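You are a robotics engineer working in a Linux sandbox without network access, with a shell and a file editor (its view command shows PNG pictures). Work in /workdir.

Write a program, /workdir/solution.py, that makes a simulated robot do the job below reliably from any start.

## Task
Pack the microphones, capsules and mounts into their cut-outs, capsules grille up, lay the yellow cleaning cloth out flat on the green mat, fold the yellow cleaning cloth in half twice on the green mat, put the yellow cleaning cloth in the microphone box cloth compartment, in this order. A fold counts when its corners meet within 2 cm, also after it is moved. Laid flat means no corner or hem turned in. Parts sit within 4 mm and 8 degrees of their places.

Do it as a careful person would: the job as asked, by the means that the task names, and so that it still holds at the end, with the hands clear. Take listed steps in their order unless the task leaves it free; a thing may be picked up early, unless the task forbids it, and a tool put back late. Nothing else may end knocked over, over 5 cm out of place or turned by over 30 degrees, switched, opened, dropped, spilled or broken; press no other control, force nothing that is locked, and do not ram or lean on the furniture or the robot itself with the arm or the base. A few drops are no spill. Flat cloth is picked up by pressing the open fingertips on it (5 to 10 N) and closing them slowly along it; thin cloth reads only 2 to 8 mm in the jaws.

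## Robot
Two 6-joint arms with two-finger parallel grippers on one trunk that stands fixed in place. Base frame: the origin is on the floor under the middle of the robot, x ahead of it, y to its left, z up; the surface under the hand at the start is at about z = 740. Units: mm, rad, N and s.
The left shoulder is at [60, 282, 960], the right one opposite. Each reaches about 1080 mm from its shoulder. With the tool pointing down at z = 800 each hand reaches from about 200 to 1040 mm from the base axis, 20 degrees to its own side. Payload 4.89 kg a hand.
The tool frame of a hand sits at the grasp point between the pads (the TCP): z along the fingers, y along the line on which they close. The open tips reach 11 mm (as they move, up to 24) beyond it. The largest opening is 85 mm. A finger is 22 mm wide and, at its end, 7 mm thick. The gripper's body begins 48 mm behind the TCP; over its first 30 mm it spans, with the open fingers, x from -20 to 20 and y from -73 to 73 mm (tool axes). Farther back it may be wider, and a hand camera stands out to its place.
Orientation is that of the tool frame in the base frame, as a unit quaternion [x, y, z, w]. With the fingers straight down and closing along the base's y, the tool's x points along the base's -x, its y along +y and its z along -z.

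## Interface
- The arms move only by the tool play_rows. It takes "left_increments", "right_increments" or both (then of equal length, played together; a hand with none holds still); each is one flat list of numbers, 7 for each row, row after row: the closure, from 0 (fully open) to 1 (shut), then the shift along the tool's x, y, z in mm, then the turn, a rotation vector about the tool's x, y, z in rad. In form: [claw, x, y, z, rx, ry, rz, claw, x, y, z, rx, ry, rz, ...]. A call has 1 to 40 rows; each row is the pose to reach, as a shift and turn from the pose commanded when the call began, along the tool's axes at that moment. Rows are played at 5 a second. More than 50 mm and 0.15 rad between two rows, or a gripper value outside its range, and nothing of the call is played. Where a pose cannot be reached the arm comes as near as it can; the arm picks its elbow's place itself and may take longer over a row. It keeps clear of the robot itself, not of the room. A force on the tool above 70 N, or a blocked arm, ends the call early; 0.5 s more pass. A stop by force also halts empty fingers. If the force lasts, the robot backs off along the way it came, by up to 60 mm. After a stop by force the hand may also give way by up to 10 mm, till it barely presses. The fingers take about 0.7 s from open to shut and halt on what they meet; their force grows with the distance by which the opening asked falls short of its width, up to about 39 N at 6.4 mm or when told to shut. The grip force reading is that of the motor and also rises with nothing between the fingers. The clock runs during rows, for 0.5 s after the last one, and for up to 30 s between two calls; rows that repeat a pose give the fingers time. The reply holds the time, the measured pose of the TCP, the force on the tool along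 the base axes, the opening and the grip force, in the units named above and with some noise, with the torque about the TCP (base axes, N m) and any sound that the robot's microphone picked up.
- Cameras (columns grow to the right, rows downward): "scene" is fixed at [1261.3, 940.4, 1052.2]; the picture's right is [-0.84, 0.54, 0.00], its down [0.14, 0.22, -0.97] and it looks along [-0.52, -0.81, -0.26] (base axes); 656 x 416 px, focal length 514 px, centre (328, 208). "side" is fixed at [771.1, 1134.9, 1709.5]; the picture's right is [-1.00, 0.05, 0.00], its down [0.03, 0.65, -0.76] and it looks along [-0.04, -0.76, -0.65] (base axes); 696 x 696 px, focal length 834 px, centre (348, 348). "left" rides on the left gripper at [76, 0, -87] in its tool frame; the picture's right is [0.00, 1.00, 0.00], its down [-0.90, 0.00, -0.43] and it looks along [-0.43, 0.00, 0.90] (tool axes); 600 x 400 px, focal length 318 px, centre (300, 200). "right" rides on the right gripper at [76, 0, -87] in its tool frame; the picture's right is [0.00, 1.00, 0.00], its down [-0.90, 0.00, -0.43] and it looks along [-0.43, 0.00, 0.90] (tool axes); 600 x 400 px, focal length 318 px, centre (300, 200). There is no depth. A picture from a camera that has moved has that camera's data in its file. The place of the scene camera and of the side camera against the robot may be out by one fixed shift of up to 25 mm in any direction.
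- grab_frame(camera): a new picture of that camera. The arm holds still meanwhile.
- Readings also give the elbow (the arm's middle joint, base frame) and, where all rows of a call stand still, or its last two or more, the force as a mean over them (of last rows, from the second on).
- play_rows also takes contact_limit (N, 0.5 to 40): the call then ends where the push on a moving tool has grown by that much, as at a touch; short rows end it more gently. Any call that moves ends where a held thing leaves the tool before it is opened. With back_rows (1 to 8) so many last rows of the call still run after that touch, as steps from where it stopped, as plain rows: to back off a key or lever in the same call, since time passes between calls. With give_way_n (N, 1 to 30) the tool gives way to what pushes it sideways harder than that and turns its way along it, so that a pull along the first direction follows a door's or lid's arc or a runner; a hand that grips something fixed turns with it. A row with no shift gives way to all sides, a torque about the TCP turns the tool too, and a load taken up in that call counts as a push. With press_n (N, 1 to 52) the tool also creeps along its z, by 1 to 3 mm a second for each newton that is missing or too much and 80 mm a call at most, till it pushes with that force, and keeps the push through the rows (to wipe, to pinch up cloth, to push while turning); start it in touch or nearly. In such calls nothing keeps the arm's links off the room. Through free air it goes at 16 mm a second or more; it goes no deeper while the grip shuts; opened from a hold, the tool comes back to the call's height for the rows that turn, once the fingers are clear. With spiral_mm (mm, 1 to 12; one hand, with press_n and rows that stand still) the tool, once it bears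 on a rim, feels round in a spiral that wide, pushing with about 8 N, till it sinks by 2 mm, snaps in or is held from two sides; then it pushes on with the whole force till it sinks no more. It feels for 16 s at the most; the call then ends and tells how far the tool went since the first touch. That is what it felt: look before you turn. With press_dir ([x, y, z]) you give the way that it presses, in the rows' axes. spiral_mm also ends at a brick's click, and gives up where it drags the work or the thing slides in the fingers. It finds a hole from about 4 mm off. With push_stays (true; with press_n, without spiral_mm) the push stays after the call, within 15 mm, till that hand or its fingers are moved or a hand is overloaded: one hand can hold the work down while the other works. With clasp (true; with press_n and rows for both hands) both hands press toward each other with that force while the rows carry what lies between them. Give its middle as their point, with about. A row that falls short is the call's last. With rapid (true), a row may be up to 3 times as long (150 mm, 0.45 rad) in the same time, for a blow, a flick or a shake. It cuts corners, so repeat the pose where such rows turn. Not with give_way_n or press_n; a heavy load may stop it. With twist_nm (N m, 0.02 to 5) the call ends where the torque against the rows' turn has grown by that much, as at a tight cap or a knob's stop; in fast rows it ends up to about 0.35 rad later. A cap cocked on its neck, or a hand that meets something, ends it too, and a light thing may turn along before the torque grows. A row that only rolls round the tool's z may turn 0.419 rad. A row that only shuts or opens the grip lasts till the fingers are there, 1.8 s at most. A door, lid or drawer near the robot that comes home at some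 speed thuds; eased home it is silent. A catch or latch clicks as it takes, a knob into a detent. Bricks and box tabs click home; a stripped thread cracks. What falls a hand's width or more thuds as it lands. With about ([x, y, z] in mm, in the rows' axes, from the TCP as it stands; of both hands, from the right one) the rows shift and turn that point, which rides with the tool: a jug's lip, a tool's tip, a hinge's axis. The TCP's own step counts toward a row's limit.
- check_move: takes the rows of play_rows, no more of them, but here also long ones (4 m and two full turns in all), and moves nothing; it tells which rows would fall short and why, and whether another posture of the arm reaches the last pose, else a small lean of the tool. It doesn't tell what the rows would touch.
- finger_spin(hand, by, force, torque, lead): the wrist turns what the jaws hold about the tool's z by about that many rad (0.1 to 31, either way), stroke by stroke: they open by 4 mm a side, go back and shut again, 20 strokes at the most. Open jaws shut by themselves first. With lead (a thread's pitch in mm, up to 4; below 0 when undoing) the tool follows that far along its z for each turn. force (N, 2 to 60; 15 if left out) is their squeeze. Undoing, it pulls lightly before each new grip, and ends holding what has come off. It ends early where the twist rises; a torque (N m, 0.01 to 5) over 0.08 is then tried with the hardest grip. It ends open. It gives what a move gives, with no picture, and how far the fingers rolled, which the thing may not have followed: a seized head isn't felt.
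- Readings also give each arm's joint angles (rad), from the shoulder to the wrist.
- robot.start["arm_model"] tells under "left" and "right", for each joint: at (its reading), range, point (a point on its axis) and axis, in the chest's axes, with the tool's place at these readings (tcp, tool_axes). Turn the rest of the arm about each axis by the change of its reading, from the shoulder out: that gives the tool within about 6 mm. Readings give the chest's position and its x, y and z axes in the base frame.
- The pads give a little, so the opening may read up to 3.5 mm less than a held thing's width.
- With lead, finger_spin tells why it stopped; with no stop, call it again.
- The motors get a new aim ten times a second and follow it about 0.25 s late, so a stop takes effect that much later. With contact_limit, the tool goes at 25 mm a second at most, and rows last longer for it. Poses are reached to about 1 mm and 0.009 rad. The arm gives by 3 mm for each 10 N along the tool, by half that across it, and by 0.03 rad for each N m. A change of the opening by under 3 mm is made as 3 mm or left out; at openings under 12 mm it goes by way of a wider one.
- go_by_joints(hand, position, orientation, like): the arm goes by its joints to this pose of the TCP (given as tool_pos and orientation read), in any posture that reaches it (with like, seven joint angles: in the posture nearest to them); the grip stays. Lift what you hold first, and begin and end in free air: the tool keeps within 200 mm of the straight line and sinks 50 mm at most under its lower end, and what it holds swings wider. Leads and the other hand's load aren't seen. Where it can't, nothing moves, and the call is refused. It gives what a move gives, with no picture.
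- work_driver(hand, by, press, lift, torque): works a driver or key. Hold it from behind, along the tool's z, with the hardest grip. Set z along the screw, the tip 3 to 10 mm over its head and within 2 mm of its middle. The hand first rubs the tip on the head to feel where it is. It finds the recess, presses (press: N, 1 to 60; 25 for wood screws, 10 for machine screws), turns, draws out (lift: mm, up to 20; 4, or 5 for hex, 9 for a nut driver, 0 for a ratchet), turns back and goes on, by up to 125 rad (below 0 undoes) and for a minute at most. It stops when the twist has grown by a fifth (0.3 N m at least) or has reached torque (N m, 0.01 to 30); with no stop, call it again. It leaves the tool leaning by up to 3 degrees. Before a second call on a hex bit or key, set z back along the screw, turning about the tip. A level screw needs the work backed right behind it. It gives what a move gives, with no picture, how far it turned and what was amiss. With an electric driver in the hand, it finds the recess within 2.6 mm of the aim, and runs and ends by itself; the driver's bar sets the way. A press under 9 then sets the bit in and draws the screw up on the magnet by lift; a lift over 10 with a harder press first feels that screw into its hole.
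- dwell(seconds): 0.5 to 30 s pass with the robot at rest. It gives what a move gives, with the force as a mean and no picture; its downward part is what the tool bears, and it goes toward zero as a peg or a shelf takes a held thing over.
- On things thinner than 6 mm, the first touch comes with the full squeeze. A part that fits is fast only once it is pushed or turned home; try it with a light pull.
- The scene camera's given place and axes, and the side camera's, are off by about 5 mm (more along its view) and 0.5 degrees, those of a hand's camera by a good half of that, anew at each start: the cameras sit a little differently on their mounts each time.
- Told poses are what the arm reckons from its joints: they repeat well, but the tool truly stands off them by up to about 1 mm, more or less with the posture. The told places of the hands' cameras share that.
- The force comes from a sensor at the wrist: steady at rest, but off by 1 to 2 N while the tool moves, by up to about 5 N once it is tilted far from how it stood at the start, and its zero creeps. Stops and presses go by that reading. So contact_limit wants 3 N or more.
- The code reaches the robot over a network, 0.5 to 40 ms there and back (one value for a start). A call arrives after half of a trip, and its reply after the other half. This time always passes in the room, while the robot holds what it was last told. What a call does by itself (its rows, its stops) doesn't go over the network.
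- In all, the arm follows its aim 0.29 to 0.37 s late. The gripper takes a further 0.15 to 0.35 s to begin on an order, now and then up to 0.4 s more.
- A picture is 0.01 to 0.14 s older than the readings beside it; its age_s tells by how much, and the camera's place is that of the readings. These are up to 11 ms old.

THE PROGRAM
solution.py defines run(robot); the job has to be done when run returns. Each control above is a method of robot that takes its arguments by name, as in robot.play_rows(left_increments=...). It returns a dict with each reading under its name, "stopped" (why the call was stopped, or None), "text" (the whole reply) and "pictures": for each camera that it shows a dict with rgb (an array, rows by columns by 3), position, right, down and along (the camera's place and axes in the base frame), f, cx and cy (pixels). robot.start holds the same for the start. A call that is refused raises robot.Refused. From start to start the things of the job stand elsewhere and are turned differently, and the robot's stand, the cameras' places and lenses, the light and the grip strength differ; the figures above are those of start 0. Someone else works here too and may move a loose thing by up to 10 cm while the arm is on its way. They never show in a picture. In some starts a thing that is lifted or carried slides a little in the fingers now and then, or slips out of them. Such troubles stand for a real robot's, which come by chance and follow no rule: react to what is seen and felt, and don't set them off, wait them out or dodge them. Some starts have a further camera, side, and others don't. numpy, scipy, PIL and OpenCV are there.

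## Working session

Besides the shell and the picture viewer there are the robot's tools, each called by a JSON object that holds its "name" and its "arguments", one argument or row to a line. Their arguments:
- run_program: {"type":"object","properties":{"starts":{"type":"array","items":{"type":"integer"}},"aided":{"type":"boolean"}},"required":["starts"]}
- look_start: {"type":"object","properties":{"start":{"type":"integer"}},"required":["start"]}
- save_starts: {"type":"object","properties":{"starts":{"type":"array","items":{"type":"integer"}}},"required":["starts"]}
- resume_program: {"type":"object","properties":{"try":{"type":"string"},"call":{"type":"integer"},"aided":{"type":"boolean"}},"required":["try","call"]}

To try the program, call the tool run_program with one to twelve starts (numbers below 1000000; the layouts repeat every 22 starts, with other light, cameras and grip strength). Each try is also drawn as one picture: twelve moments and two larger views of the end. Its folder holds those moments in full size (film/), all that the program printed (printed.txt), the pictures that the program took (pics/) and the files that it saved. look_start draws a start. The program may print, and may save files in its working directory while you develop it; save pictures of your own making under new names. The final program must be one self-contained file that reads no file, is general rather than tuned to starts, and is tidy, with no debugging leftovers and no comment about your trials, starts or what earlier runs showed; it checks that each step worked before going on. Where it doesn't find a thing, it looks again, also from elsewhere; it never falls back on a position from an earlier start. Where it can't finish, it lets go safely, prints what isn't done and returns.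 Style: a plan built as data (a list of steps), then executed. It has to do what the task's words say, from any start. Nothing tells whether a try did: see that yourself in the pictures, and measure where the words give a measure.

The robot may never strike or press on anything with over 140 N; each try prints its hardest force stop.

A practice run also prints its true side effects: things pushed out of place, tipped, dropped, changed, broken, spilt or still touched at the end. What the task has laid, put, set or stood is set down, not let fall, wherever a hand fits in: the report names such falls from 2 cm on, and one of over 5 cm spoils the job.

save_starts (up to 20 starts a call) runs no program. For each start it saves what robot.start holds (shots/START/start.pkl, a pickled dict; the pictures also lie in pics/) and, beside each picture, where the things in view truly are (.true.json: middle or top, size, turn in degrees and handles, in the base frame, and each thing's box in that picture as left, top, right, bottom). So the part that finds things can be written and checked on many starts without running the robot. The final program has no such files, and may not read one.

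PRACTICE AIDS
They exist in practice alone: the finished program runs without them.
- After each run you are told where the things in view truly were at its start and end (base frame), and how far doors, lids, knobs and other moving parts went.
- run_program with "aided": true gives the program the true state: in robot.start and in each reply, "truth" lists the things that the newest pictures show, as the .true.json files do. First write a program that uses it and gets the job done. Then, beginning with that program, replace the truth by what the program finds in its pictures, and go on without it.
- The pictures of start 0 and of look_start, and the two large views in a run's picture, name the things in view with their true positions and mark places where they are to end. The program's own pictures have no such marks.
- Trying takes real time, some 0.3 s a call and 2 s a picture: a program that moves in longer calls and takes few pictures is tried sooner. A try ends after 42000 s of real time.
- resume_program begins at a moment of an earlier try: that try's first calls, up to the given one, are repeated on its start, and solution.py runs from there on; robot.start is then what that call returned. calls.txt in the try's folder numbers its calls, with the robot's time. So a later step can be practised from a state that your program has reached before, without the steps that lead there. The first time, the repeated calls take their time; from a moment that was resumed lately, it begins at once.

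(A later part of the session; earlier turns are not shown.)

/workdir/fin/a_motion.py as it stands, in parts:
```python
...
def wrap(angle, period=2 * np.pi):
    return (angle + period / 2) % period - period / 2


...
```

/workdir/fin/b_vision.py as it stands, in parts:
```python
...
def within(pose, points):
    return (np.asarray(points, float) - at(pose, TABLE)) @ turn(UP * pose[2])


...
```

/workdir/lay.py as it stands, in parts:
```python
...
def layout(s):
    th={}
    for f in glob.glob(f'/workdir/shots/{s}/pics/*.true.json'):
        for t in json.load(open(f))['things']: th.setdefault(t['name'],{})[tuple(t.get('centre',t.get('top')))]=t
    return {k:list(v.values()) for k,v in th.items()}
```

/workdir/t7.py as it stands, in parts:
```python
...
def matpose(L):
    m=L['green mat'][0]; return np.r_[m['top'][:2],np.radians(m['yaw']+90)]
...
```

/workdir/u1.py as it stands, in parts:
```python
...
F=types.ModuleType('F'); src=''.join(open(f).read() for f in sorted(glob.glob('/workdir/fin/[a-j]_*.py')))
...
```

View /workdir/v/a.jpg

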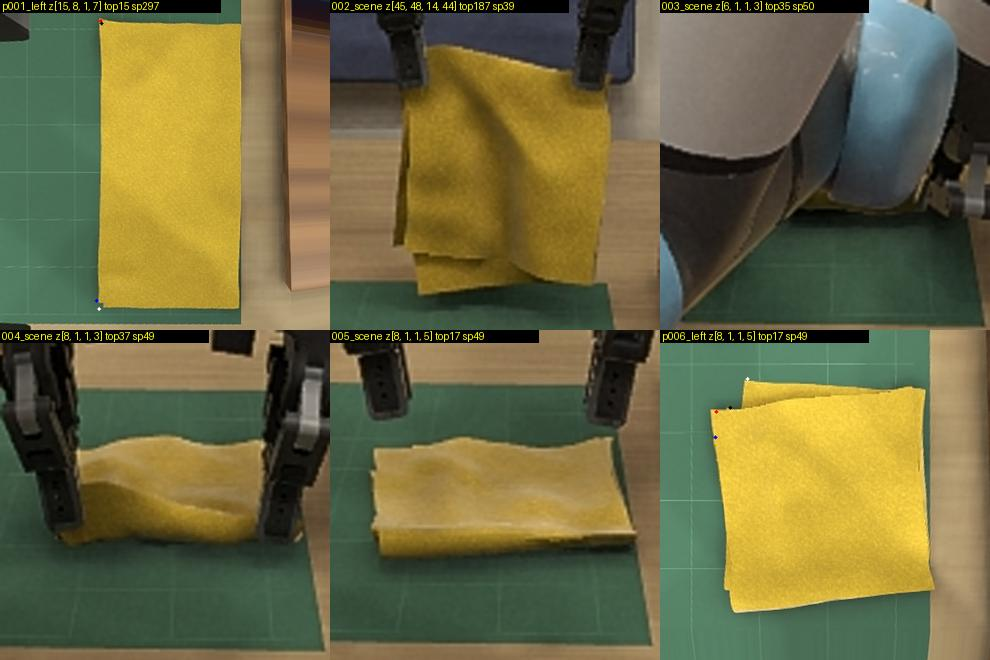

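```bash
cd /workdir && grep -H -E "FACES|STRIP|LAID|'fold2'|'fold1'" runs/034_*/log.txt | cut -c1-330 | sed 's/runs.034_start//; s/log.txt://' ; cat fin/dev.py; cat x1.py
```

```text
2002/STAGE {'name': 'fold1', 'pic': 48, 't': 461.4, 'true': [[140.0, -78.0, 6.0], [126.0, -80.0, 2.0], [-156.0, -50.0, 8.0], [-152.0, -53.0, 1.0]], 'open': 0.51, 'top': 9.0, 'spread': 298.0, 'spread3': 298.0, 'area': 0.522, 'quad': [[-171.0, -194.0], [128.0, -222.0], [143.0, -75.0], [-158.0, -48.0]], 'gaps'
2002/STRIP failed [(44.5, 0.0), (2.3, 35.3)]
2003/STAGE {'name': 'fold1', 'pic': 55, 't': 704.1, 'true': [[-168.0, -59.0, 1.0], [124.0, -54.0, 8.0], [124.0, -50.0, 10.0], [-153.0, -56.0, 10.0]], 'open': 0.49, 'top': 18.0, 'spread': 291.0, 'spread3': 292.0, 'area': 0.52, 'quad': [[-169.0, -199.0], [131.0, -199.0], [131.0, -48.0], [-169.0, -52.0]], 'gap
2003/STRIP failed [(44.1, 0.0), (2.3, 33.8)]
2004/STAGE {'name': 'fold1', 'pic': 51, 't': 586.3, 'true': [[113.0, -52.0, 3.0], [-171.0, -69.0, 6.0], [-177.0, -72.0, 1.0], [118.0, -50.0, 2.0]], 'open': 0.5, 'top': 15.0, 'spread': 296.0, 'spread3': 296.0, 'area': 0.512, 'quad': [[-166.0, -210.0], [128.0, -195.0], [120.0, -47.0], [-179.0, -63.0]], 'gaps'
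2004/STRIP failed [(43.9, 0.1), (2.0, 13.8)]
2004/STAGE {'name': 'fold1', 'pic': 55, 't': 732.7, 'true': [[125.0, -52.0, 1.0], [-167.0, -56.0, 1.0], [-169.0, -52.0, 8.0], [124.0, -53.0, 3.0]], 'open': 0.49, 'top': 10.0, 'spread': 294.0, 'spread3': 294.0, 'area': 0.521, 'quad': [[-168.0, -198.0], [128.0, -194.0], [129.0, -46.0], [-172.0, -48.0]], 'gaps
2004/FACES 3.3 27.8 right 2.6
2004/LAID [2.6, 2.6]
2004/STAGE {'name': 'fold2', 'pic': 56, 't': 787.0, 'true': [[58.0, -49.0, 4.0], [62.0, -58.0, 1.0], [46.0, -49.0, 1.0], [51.0, -50.0, 7.0]], 'open': 0.26, 'top': 16.0, 'spread': 19.0, 'spread3': 19.0, 'area': 0.267, 'quad': [[-84.0, -197.0], [66.0, -197.0], [63.0, -48.0], [-96.0, -51.0]], 'gaps': [0.1, 0.6
2004/STAGE {'name': 'fold2', 'pic': 58, 't': 794.8, 'true': [[58.0, -49.0, 4.0], [62.0, -58.0, 1.0], [46.0, -49.0, 1.0], [51.0, -50.0, 7.0]], 'open': 0.26, 'top': 16.0, 'spread': 19.0, 'spread3': 19.0, 'area': 0.267, 'quad': [[-84.0, -197.0], [66.0, -197.0], [63.0, -47.0], [-96.0, -52.0]], 'gaps': [0.0, 0.5
2007/STAGE {'name': 'fold1', 'pic': 59, 't': 763.2, 'true': [[138.0, -83.0, 1.0], [137.0, -94.0, 1.0], [-154.0, -54.0, 8.0], [-148.0, -57.0, 8.0]], 'open': 0.49, 'top': 14.0, 'spread': 293.0, 'spread3': 294.0, 'area': 0.508, 'quad': [[-169.0, -194.0], [129.0, -219.0], [144.0, -79.0], [-155.0, -47.0]], 'gaps
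2007/FACES 2.7 28.5 right 2.7
2007/LAID [2.7, 2.7]
2007/STAGE {'name': 'fold2', 'pic': 60, 't': 811.4, 'true': [[46.0, -42.0, 13.0], [54.0, -61.0, 3.0], [48.0, -46.0, 1.0], [35.0, -56.0, 1.0]], 'open': 0.26, 'top': 16.0, 'spread': 21.0, 'spread3': 23.0, 'area': 0.263, 'quad': [[-84.0, -197.0], [64.0, -186.0], [55.0, -38.0], [-99.0, -51.0]], 'gaps': [1.2, 1.
2007/STAGE {'name': 'fold2', 'pic': 62, 't': 819.1, 'true': [[46.0, -42.0, 13.0], [54.0, -61.0, 3.0], [48.0, -46.0, 1.0], [35.0, -56.0, 1.0]], 'open': 0.26, 'top': 16.0, 'spread': 21.0, 'spread3': 23.0, 'area': 0.263, 'quad': [[-84.0, -197.0], [64.0, -186.0], [55.0, -38.0], [-99.0, -51.0]], 'gaps': [0.8, 1.
2012/STAGE {'name': 'fold1', 'pic': 57, 't': 595.7, 'true': [[-162.0, -51.0, 6.0], [130.0, -53.0, 1.0], [128.0, -60.0, 1.0], [-163.0, -52.0, 5.0]], 'open': 0.52, 'top': 8.0, 'spread': 293.0, 'spread3': 293.0, 'area': 0.524, 'quad': [[-169.0, -198.0], [130.0, -200.0], [131.0, -51.0], [-168.0, -48.0]], 'gaps'
2012/STRIP failed [(44.4, 0.1), (1.9, 26.0)]
2016/STAGE {'name': 'fold1', 'pic': 48, 't': 434.2, 'true': [[-167.0, -51.0, 2.0], [-160.0, -56.0, 2.0], [133.0, -53.0, 1.0], [126.0, -49.0, 2.0]], 'open': 0.51, 'top': 10.0, 'spread': 300.0, 'spread3': 300.0, 'area': 0.518, 'quad': [[-169.0, -199.0], [129.0, -196.0], [134.0, -48.0], [-166.0, -51.0]], 'gaps
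2016/FACES 2.4 43.3 right 2.4
2016/LAID [2.4, 2.4]
2016/STAGE {'name': 'fold2', 'pic': 49, 't': 478.0, 'true': [[48.0, -47.0, 1.0], [57.0, -57.0, 1.0], [62.0, -44.0, 1.0], [48.0, -40.0, 3.0]], 'open': 0.27, 'top': 15.0, 'spread': 19.0, 'spread3': 19.0, 'area': 0.269, 'quad': [[-83.0, -195.0], [66.0, -195.0], [62.0, -41.0], [-95.0, -49.0]], 'gaps': [0.5, 3.3
2016/STAGE {'name': 'fold2', 'pic': 51, 't': 485.7, 'true': [[48.0, -47.0, 1.0], [57.0, -57.0, 1.0], [62.0, -44.0, 1.0], [48.0, -40.0, 3.0]], 'open': 0.27, 'top': 15.0, 'spread': 19.0, 'spread3': 19.0, 'area': 0.269, 'quad': [[-83.0, -194.0], [66.0, -195.0], [62.0, -40.0], [-95.0, -49.0]], 'gaps': [0.5, 2.9
2022/STAGE {'name': 'fold1', 'pic': 53, 't': 445.5, 'true': [[-172.0, -52.0, 1.0], [122.0, -53.0, 2.0], [124.0, -57.0, 10.0], [-167.0, -50.0, 7.0]], 'open': 0.51, 'top': 10.0, 'spread': 296.0, 'spread3': 296.0, 'area': 0.521, 'quad': [[-170.0, -198.0], [126.0, -198.0], [128.0, -51.0], [-173.0, -47.0]], 'gap
2022/FACES 3.2 29.7 right 2.7
2022/LAID [3.2, 2.7]
2022/STAGE {'name': 'fold2', 'pic': 54, 't': 484.4, 'true': [[62.0, -49.0, 2.0], [62.0, -54.0, 3.0], [58.0, -54.0, 12.0], [51.0, -44.0, 1.0]], 'open': 0.25, 'top': 14.0, 'spread': 15.0, 'spread3': 16.0, 'area': 0.266, 'quad': [[-87.0, -195.0], [64.0, -197.0], [64.0, -47.0], [-89.0, -47.0]], 'gaps': [2.3, -0
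2022/STAGE {'name': 'fold2', 'pic': 56, 't': 491.7, 'true': [[62.0, -49.0, 2.0], [62.0, -54.0, 3.0], [58.0, -54.0, 12.0], [51.0, -44.0, 1.0]], 'open': 0.25, 'top': 14.0, 'spread': 15.0, 'spread3': 16.0, 'area': 0.265, 'quad': [[-87.0, -195.0], [64.0, -197.0], [64.0, -47.0], [-88.0, -47.0]], 'gaps': [1.6, 0.


import pickle, time, traceback
np.set_printoptions(precision=1, suppress=True, linewidth=200, legacy='1.25')
_LOG = open("log.txt", "w")
def log(*a):
    print(*a, file=_LOG, flush=True)
class DevRobot:
    def __init__(s, robot):
        s.r = robot; s.start = dict(robot.start); s.start.setdefault('arm_model', {'left': {'point': [[60, 420, 0]]}, 'right': {'point': [[60, -420, 0]]}}); s.Refused = robot.Refused; s.n = 0; s.truth = robot.start.get("truth"); s.t = 0; s.last = robot.start; s.calls = 0
    def __getattr__(s, name):
        f = getattr(s.r, name)
        def g(**kw):
            r = f(**kw); s.calls += 1
            if r.get("truth"): s.truth = r["truth"]
            if "time" in r:
                s.t = r["time"]; s.last = r
                hs = [h for h in HANDS if h + "_increments" in kw]
                log(f"  #{s.calls} t={s.t} n={max([len(kw[h+'_increments'])//7 for h in hs] or [0])}", *[f"{h[0]} {r[h+'_tool_pos']} F{r[h+'_force']} o{r[h+'_opening']} g{r[h+'_grip_force']}" for h in hs], *([r["stopped"][:150]] if r["stopped"] else []), *[f"{k}: {v}" for k, v in r.items() if "sound" in k or "short" in k or "heard" in k])
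            if name == "grab_frame":
                s.n += 1
                p = r["pictures"][kw["camera"]]
                d = {k: v for k, v in p.items() if k != "rgb"}
                d.update(png=cv2.imencode(".png", p["rgb"])[1], truth=r.get("truth"), reading={k: v for k, v in s.last.items() if k not in ("pictures", "text", "truth")}, call=s.calls)
                pickle.dump(d, open(f"p{s.n:03d}_{kw['camera']}.pkl", "wb"))
                c = s.thing("yellow cleaning cloth")
                log(f"  #{s.calls} pic p{s.n:03d} {kw['camera']}", *([np.array(c[0]["own_corners"]).astype(int).tolist(), c[0]["lies_open"], c[0]["top_z"]] if c and r.get("truth") else []))
            return r
        return g
    def thing(s, name):
        return [x for x in (s.truth or []) if x["name"] == name]
WALL = [1e9]
def truth(scene):
    T=scene.rig.robot.thing('yellow cleaning cloth')
    return (within(scene.mat,np.array(T[0]['own_corners'],float)),T[0]['lies_open'],T[0]['top_z']-740) if T else (np.zeros((4,3)),0,0)
def stage(scene,name,outline=None):
    c,o,z=truth(scene)
    d=dict(name=name,pic=scene.rig.robot.n,t=scene.rig.robot.t,true=c.round().tolist(),open=o,top=z,spread=float(np.linalg.norm(c[:,None,:2]-c[:,:2],axis=2).max().round()),spread3=float(np.linalg.norm(c[:,None]-c,axis=2).max().round()))
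    if outline is not None:
        q=quadrangle(outline,scene.mat); d.update(area=round(area_of(outline)/292**2,3),quad=[within(scene.mat,k.point)[:2].round().tolist() for k in q],gaps=[round(k.gap,1) for k in q])
    log('STAGE',d)
_see=Scene.see_cloth
def see(scene,height=540.,*a):
    if height>500 and scene.rig.robot.t>WALL[0]: raise KeyboardInterrupt
    o=_see(scene,height,*a); stage(scene,{540:'look',360:'fold1',300:'fold2'}[int(height)],o); return o
Scene.see_cloth=see
_cs=Folder.check_stowed
def cs(f):
    try: _cs(f)
    finally: stage(f.scene,'stowed')
Folder.check_stowed=cs
_run=run
def main(robot): _run(robot)
def run(robot):
    try: main(DevRobot(robot))
    except KeyboardInterrupt: print('out of time')
    except Exception as e: log(traceback.format_exc()); print('EXC',repr(e)[:100])
def setup(robot,box,mat,err):
    sc=Scene(robot); sc.errors['left']=np.r_[err[:3],np.radians(err[3:])]; sc.mat=np.r_[mat[:2],np.radians(mat[2])]; sc.box=np.r_[box[:2],np.radians(box[2])]
    return sc,Folder(sc)
def look(f,l=HALF,w=HALF,h=300.,lev=5.):
    q=quadrangle(f.scene.see_cloth(h,lev,np.pi/2*(l>w+50)),f.scene.mat); log('MEASURED',np.array([c.lengths[0] for c in q]),[round(c.gap,1) for c in q]); return [c.point for c in q]
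def apex_carry(f,apex,centre,middle,way,bite=32.,w=44.,tilt=.15,run_up=45,hands=HANDS,rel='sweep'):
    out=unit(apex-centre); length=np.linalg.norm(apex-centre)*2-bite; twist=wrap(angle_of(way)-angle_of(out))
    hold=Hold(apex-out*(bite-w/2),angle_of(out),w,tilt=tilt); end=middle+way*(length-bite)/2+UP*(4*LAYER+.7)
    for h in hands:
        courses={h:descent(end,way,length,run_up)}; g=f.plan({h:[hold]},twist,courses)
        if g: break
    log('APEX',h,round(np.degrees(twist)))
    f.scene.go(h,g[h].tip+UP*90,g[h].axes,w)
    if f.pinch(g,4,1.,ONE_FOLD) and f.hang(g,courses,15):
        f.rig.picture('scene')
        if f.carry(g,courses,28.): f.sweep(g,{h:end},36.)
    f.scene.cloth=middle
def main(robot):
    sc,f=setup(robot,(607,68,-134),(846.3,348.7,-45),[-3.3,.2,2.5,-.25,.2,.26]); sc.cloth=sc.on_mat(-30,-120)
    f.corners=look(f,300,150,360.,2.5)
    try: f.fold_again()
    except Halt as e: log('HALT',e); f.corners=look(f)
    c=f.corners; apex_carry(f,c[0],np.mean(c,0),sc.on_mat(-20,-60),heading(sc.mat[2]-.75*np.pi)); c=look(f)
    apex_carry(f,c[0],np.mean(c,0),sc.on_mat(-20,-60),heading(sc.mat[2]-.75*np.pi),bite=42.,w=54.); look(f)
```

```bash
cd /workdir && cat fin/d_cloth.py fin/e_scene.py
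```

```text
# ---------------------------------------------------------------- the mat and the cloth

MAT_HALF = (185.0, 200.0)         # the mat's x points away from the robot, its y to the left
SIDE = 292.0                      # of the square cloth


def find_mat(picture, around):
    """Pose of the mat and the share of its edge that the picture confirms."""
    def pattern(x, y):
        beyond = np.maximum(abs(x) - MAT_HALF[0], abs(y) - MAT_HALF[1])
        return [(beyond < 0) - 3.0 * ((beyond > 0) & (beyond < 30)), -3.0 * (beyond < 0)]

    pose = match(picture, around, 250, 0.0, ("green", "wood"), pattern, 0.2)
    if pose is None:
        return None, 0.0
    outline = np.array(rectangle((0, 0), MAT_HALF, 10, 20, (0, 0), "red"))
    fits = [fit_outline([picture], outline, pose + [0, 0, yaw], (12, 6, 3))[:2] for yaw in (0, np.pi / 2)]
    pose, share = max(fits, key=lambda fit: fit[1])
    return pose + [0, 0, np.pi * (heading(pose[2]) @ at(pose, 0) < 0)], share


def yellow_area(picture, around, half=450.0, height=1.0):
    """The outline of the largest yellow area as points 1 mm apart, and whether all of it is in sight."""
    chart = Chart(picture, np.r_[around[:2], 0.0], half, height, half / 450.0)
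    found = blobs(ndimage.binary_opening(chart.shows("yellow"), iterations=2), 1500)
    ground = chart.shows("green", "wood")
    if not found or not ground.any():
        return None, False
    red, green, blue = np.moveaxis(chart.hue, 2, 0)
    pale = chart.seen & (green - blue > np.median((green - blue)[ground]) + 0.05) & (red - green < 0.8 * (green - blue))
    yellow = np.any(found, axis=0)
    mask = blobs(ndimage.binary_closing(pale & ndimage.binary_dilation(yellow, iterations=40), iterations=2) | yellow, 1)[0]
    contour = max(cv2.findContours(mask.astype(np.uint8), cv2.RETR_EXTERNAL, cv2.CHAIN_APPROX_NONE)[0], key=len)
    points = chart.point(ndimage.gaussian_filter1d(contour[::-1, 0].astype(float), 1.0, axis=0, mode="wrap"))
    way = np.r_[0, np.cumsum(np.linalg.norm(np.diff(points, axis=0), axis=1))]
    points = np.stack([np.interp(np.arange(way[-1]), way, axis) for axis in points.T], 1)
    return points, not (mask & ~ndimage.binary_erosion(chart.seen, iterations=3)).any()


def bare_table(picture, mat, box):
    """A chart round the mat, and its cells on which nothing but the box stands."""
    chart = Chart(picture, mat, 760.0, 0.0, 2.0)
    wood, light, warmth = chart.shows("wood"), chart.rgb.sum(2), cv2.blur(chart.hue[..., 0] - chart.hue[..., 2], (3, 3))
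    beside = wood & (clearance(chart.points, box, BOX_HALF) < 100)
    bare = wood & (light > 0.5 * np.median(light[beside])) & (warmth > 0.7 * np.median(warmth[beside]))
    bare |= clearance(chart.points, mat, MAT_HALF) < 8
    solid = placed(box, [(x * BOX_HALF[0], y * BOX_HALF[1], z) for x in (-1, 1) for y in (-1, 1) for z in (0, RIM + 8)])
    hull = cv2.convexHull(chart.cell(on_level(picture, project(picture, solid), TABLE)).round().astype(np.int32))
    hidden = cv2.fillConvexPoly(np.zeros(bare.shape, np.uint8), hull, 1)
    return chart, bare & ~chart.shows("yellow") | ndimage.binary_dilation(hidden, iterations=4)


Corner = namedtuple("Corner", "point out angle gap hems lengths")


def straight_run(points):
    """A point on, the direction of and the length of the straight line with which these points begin."""
    best = None
    for count in range(20, len(points), 4):
        part = points[5:count]
        middle = part.mean(0)
        along = np.linalg.svd(part - middle, full_matrices=False)[2][0]
        if best and abs((part - middle) @ np.cross(UP, along)).max() > 1.5 + 0.012 * count:
            break
        if count <= 40:
            line = middle, along * np.sign(along @ (part[-1] - part[0]))
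        best = (*line, float(count))
    return best


def corners_of(outline):
    """The outline's tips; `gap` tells by how much a tip falls short of the point where its two sides meet."""
    before, after = np.roll(outline, 16, 0) - outline, np.roll(outline, -16, 0) - outline
    bend = np.pi - np.arctan2(np.cross(after, before)[:, 2], (after * before).sum(1)) % (2 * np.pi)
    corners = []
    for index in np.flatnonzero((bend > 0.6) & (bend == ndimage.maximum_filter1d(bend, 25, mode="wrap"))):
        ahead = np.roll(outline, -index, 0)
        (first, one, long_one), (second, other, long_other) = (straight_run(way[:330]) for way in (ahead, ahead[::-1]))
        meet = first + one * np.cross(second - first, other)[2] / max(np.cross(one, other)[2], 0.2)
        out = unit(np.cross(other - one, UP)) * -1.0
        gap = (meet - ahead[0]) @ out
        point = meet if np.linalg.norm(meet - ahead[0]) < 5 else ahead[0]
        corners.append(Corner(point, out, np.arccos(np.clip(one @ other, -1, 1)), gap, (one, other), (long_one, long_other)))
    return corners


def edge_point(path, distance, sense):
    """The first point of the outline, walked in this sense, that lies so far from its beginning, as a tip that is no corner."""
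    index = int(np.argmax(np.linalg.norm(path - path[0], axis=1) > distance))
    along = sense * unit(path[(index + 15) % len(path)] - path[index - 15])
    return Corner(path[index], np.cross(along, UP), np.pi, 0.0, (along, -along), (0.0, 0.0))


def trueness(corner):
    """From 0 to 1: how much the tip looks like a corner of the cloth itself."""
    square = np.exp(-((corner.angle - np.pi / 2) / 0.3) ** 2)
    sharp = np.exp(-(max(corner.gap - 2.0, 0.0) / 3.0) ** 2)
    return square * sharp * np.sqrt(np.minimum(corner.lengths, 80).sum() / 160)


def area_of(outline):
    return abs(np.cross(outline - outline[0], np.roll(outline, 1, 0) - outline[0])[:, 2].sum()) / 2


def quadrangle(outline, mat):
    """Corners where the sides of an open or folded cloth meet: near right, far right, far left and near left."""
    flat = within(mat, outline)[:, :2]
    rough = cv2.boxPoints(cv2.minAreaRect(np.float32(flat)))
    rough = rough[np.argsort([angle_of(point - rough.mean(0)) for point in rough])]
    lines = []
    for start, end in zip(np.roll(rough, 1, 0), rough):
        length = np.linalg.norm(end - start)
        along, off = ((flat - start) @ axis for axis in (unit(end - start), unit(end - start)[::-1] * [-1, 1]))
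        near = flat[(abs(along - length / 2) < length / 2 - 15) & (abs(off) < 45)]
        dx, dy, x, y = cv2.fitLine(np.float32(near if len(near) > 10 else [start, end]), cv2.DIST_HUBER, 1.5, 0.01, 0.01).ravel()
        lines.append(np.cross([x, y, 1.0], [x + dx, y + dy, 1.0]))
    meets = np.cross(lines, np.roll(lines, -1, 0))
    points = placed(mat, np.c_[meets[:, :2] / meets[:, 2:], np.zeros(4)])
    corners = []
    for point, *others in zip(points, np.roll(points, -1, 0), np.roll(points, 1, 0)):
        hems = [unit(other - point) for other in others]
        out = -unit(hems[0] + hems[1])
        corners.append(Corner(point, out, np.arccos(hems[0] @ hems[1]), -((outline - point) @ out).max(),
                              hems, [np.linalg.norm(other - point) for other in others]))
    return corners


# ---------------------------------------------------------------- looking

HOVER = 78.0                      # the open fingertips over the table, for a close look into the box


def must(stopped):
    if stopped:
        raise Halt(stopped)


class Scene:
    """Takes the hands' cameras round, and keeps where the box, the mat and the cloth were last seen."""

    def __init__(self, robot):
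        self.rig = Rig(robot)
        self.arms = self.rig.arms
        self.errors = {}
        self.packed = set()
        self.box = self.mat = self.cloth = self.last_outline = None

    def on_mat(self, x, y, z=0.0):
        return placed(self.mat, [x, y, z])

    def rest_pose(self, hand):
        base = self.arms[hand].base
        return at(base + [340.0, -0.1 * base[1], 0.0], TABLE + 300), tool_down(0.0), FULL_OPEN

    def go(self, hand, tip, axes, opening=FULL_OPEN):
        """Through free air to this pose, while the other hand goes to rest."""
        def move(names):
            ways = {}
            for name in names:
                arm, goal = self.arms[name], (tip, axes, opening) if name == hand else self.rest_pose(name)
                if name == hand or np.linalg.norm(goal[0] - arm.tip) > 10:
                    ways[name] = [(at(arm.tip, max(min(goal[0][2], TABLE + 110), arm.tip[2])),), goal]
            return ways and self.rig.move(hold=2, **ways)

        if self.rig.gap({}) < 50:
            self.rig.move(**{name: [(arm.tip + 70 * unit(at(arm.tip - self.arms[other_than(name)].tip, 0)) + 30 * UP,)]
                             for name, arm in self.arms.items()})
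        for order in ([HANDS], [[other_than(hand)], [hand]], [[hand], [other_than(hand)]]):
            if not any(map(move, order)):
                self.arms[hand].sync(self.rig.reply)
                return
        raise Halt(f"the {hand} hand is held up on its way")

    def picture(self, hand):
        picture = dict(self.rig.picture(hand), opening=self.arms[hand].opening)
        return remounted(picture, self.errors.get(hand, np.zeros(6)))

    def look(self, hand, target, height, yaw=None):
        """A picture from so high over the table, with the target in the middle of the free view."""
        arm = self.arms[hand]
        bearing = arm.bearing(at(target, 0))
        views = []
        for lean, lower in itertools.product(np.arange(-0.3, 0.61, 0.03), (0, 40, 80, 120, 200)):
            axes = turn(np.cross(heading(bearing), UP) * lean) @ tool_down(bearing if yaw is None else yaw, -0.1)
            ray = axes @ unit([-0.215, 0.0, 1.0])
            tip = at(target, TABLE) + ray * max(height - lower, 200) / ray[2] - axes @ CAMERA
            views.append((abs(lean) + lower / 250 + 9 * (not arm.reaches(tip, axes, 8.0)), tip, axes))
        _, tip, axes = min(views, key=lambda view: view[0])
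        self.go(hand, tip, axes)
        return self.picture(hand)

    def scan(self):
        """Pictures of the table from high up near the robot, one after the other."""
        for hand, yaw, lean in [("left", -0.4, 0.15), ("right", 0.3, 0.15), ("left", 0.4, 0.15),
                                ("right", -0.4, 0.15), ("left", -1.2, -0.2), ("left", 1.2, -0.2)]:
            self.go(hand, at(self.arms[hand].base * [1, 0.55, 1] + [440.0, 0, 0], TABLE + 430), tool_down(yaw, lean))
            yield self.picture(hand)

    def nearer_hand(self, point):
        return min(HANDS, key=lambda hand: np.linalg.norm(point[:2] - self.arms[hand].base[:2]) - 120 * (hand == "left"))

    def locate_box(self):
        for picture in self.scan():
            rough = find_box(picture, [650, 0], 600)
            if rough is None:
                continue
            near = self.look(self.nearer_hand(rough), rough, 400)
            rough = find_box(near, rough, 150)
            if rough is not None:
                box, share, _ = fit_outline([near], box_outline(self.packed), rough, (8, 4, 2))
                log("box", box, share)
                if share > 0.5:
                    self.box = box
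                    return self.calibrate(self.nearer_hand(box))
        raise Halt("the box is not to be seen")

    def calibrate(self, hand):
        """Finds, once, how the hand's camera truly sits, from views of the box with the hand turned and shifted."""
        if hand in self.errors:
            return
        arm, spot = self.arms[hand], placed(self.box, [0, -70, HOVER])
        ahead = heading(arm.bearing(spot))
        while arm.posture(spot, tool_down(0.0))[0] > arm.LONGEST - 25:
            spot = spot - 10 * ahead
        aside, pictures = 80 * np.cross(UP, ahead), []
        for shift, yaw in [(0, -1.7), (aside + 60 * UP, 0), (0, 0), (60 * UP - aside, 0), (0, 1.7)]:
            self.go(hand, spot + shift, tool_down(angle_of(ahead) + yaw))
            pictures.append(self.picture(hand))
        box, share, error = fit_outline(pictures, box_outline(self.packed), self.box, (14, 7, 3, 2), True)
        log("calib", hand, box[:2], np.degrees(box[2]).round(2), round(share, 2), error[:3], np.degrees(error[3:]).round(2).tolist())
        if share < 0.62:
            raise Halt("the views of the box do not agree")
        self.box, self.errors[hand] = box, error

    def track_box(self, picture):
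        """Updates the box's pose; False if the picture does not show it where it was."""
        box, share, _ = fit_outline([picture], box_outline(self.packed), self.box, (5, 3, 2))
        log("track", (box - self.box)[:2], np.degrees(box[2] - self.box[2]).round(2), round(share, 2))
        if share > 0.4:
            self.box = box
        return share > 0.4

    def inspect(self, attempt=0):
        """A picture of the whole box; each further attempt looks from elsewhere."""
        for _ in range(3):
            hand = min(self.errors, key=lambda name: np.linalg.norm(self.arms[name].base[:2] - self.box[:2]))
            bearing = self.arms[hand].bearing(at(self.box, 0))
            yaw = bearing + wrap(self.box[2] - bearing, np.pi) + (0.0, 1.2, -1.2)[attempt % 3]
            picture = self.look(hand, self.box, 340 + 60 * (attempt % 2), yaw)
            if self.track_box(picture):
                return picture
            self.locate_box()
        raise Halt("the box is not where it seemed to be")

    def locate_mat(self):
        if "left" not in self.errors:
            self.inspect()
            self.calibrate("left")
        for picture in self.scan():
            chart = Chart(picture, np.array([650.0, 0, 0]), 700.0, 0.0, 5.0)
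            for green in blobs(chart.shows("green"), 400)[:1]:
                around = chart.points[green].mean(0)
                mat, share = find_mat(self.look("left", around, 560), around)
                log("mat", mat, share)
                if share > 0.45:
                    self.mat = mat
                    return
        raise Halt("the mat is not to be seen")

    def see_cloth(self, height=540.0, level=1.0, swing=0.0):
        """The outline of the whole cloth, whose edge lies at this level, seen from so high above."""
        around = self.on_mat(0, 100) if self.cloth is None else self.cloth
        elsewhere = itertools.cycle([self.on_mat(0, 300), self.on_mat(200, 0), self.on_mat(-100, -200), at(self.box, TABLE)])
        for attempt in range(9):
            yaw = self.mat[2] + swing + (0.0, 0.7, -0.5)[attempt % 3]
            picture = self.look("left", around - height / 22 * heading(yaw), min(height + 35 * attempt, 680), yaw)
            outline, whole = yellow_area(picture, around, height=level)
            if outline is None:
                around, height = next(elsewhere), max(height, 540.0)
                continue
            self.cloth = (outline.min(0) + outline.max(0)) / 2
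            if whole and np.linalg.norm(self.cloth - around) < 120:
                self.last_outline = outline
                return outline
            around = self.cloth
        raise Halt("the cloth is not to be seen")
```

```bash
cd /workdir
cat fake7.py; cat lay.py; cat u1.py; python3 - <<'E'
from u1 import *
from lay import layout
from t7 import matpose
for s in range(22):
    L=layout(s); m=matpose(L)
    b=[t for t in (L if isinstance(L,list) else L.values()) if t['name']=='microphone box'][0]
    c=b.get('centre') or b.get('middle')
    cl=[t for t in (L if isinstance(L,list) else L.values()) if t['name']=='yellow cleaning cloth'][0]
    print(s, F.within(m,np.array(c,float))[:2].round(), round(np.degrees(F.wrap(np.radians([v for k,v in b.items() if 'turn' in k or 'yaw' in k][0])-m[2]))), F.within(m,np.array(cl.get('centre') or cl.get('middle'),float))[:2].round())
E
```

```text
"""Dry run of a resume experiment on layout 1."""
from fake2 import *
f=Fake2(1); f.box=np.array([607,68,np.radians(-134)]); os.makedirs('/tmp/g',exist_ok=True); os.chdir('/tmp/g'); os.environ['W']='2.9'
G={}; exec(compile(open('/workdir/solution.py').read(),'/workdir/solution.py','exec'),G); S=G['Scene']; see=S.see_cloth; k=[0]
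def see2(j,*a):
    f.poly=[square(-168,-202,300,150),square(-80,-198,142,150)][min(k[0],1)]; k[0]+=1; return see(j,*a)
S.see_cloth=see2; G['Folder'].check_stowed=lambda j:None; S.track_box=lambda j,p:True
pr=f.play_rows; f.play_rows=lambda **kw: dict(pr(**kw),stopped=None,left_grip_force=20,right_grip_force=20)
G['run'](f); print(f.t); os.system('grep -v "^  #\|^STAGE" log.txt | cut -c1-150')
import json,glob,pickle
import numpy as np
def layout(s):
    th={}
    for f in glob.glob(f'/workdir/shots/{s}/pics/*.true.json'):
        for t in json.load(open(f))['things']: th.setdefault(t['name'],{})[tuple(t.get('centre',t.get('top')))]=t
    return {k:list(v.values()) for k,v in th.items()}
"""Loads the final-form code as a module F, with picture loader."""
import pickle,cv2,numpy as np,glob,types,sys
F=types.ModuleType('F'); src=''.join(open(f).read() for f in sorted(glob.glob('/workdir/fin/[a-j]_*.py')))
F.log=lambda *a: print(*a) if F.VERB else None; F.VERB=False
exec(compile(src,'fin','exec'),F.__dict__)
np.set_printoptions(precision=1,suppress=True,linewidth=200,legacy='1.25')
def load(f):
    d=pickle.load(open(f,'rb')); d['rgb']=cv2.imdecode(d['png'],cv2.IMREAD_COLOR)
    for k in('position','right','down','along'): d[k]=np.array(d[k],float)
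    h='left' if 'left' in f.split('/')[-1] else 'right'; d['hand']=h
    d['opening']=d['reading'].get(h+'_opening',85)
    return dTraceback (most recent call last):
  File "<stdin>", line 6, in <module>
TypeError: list indices must be integers or slices, not str
```

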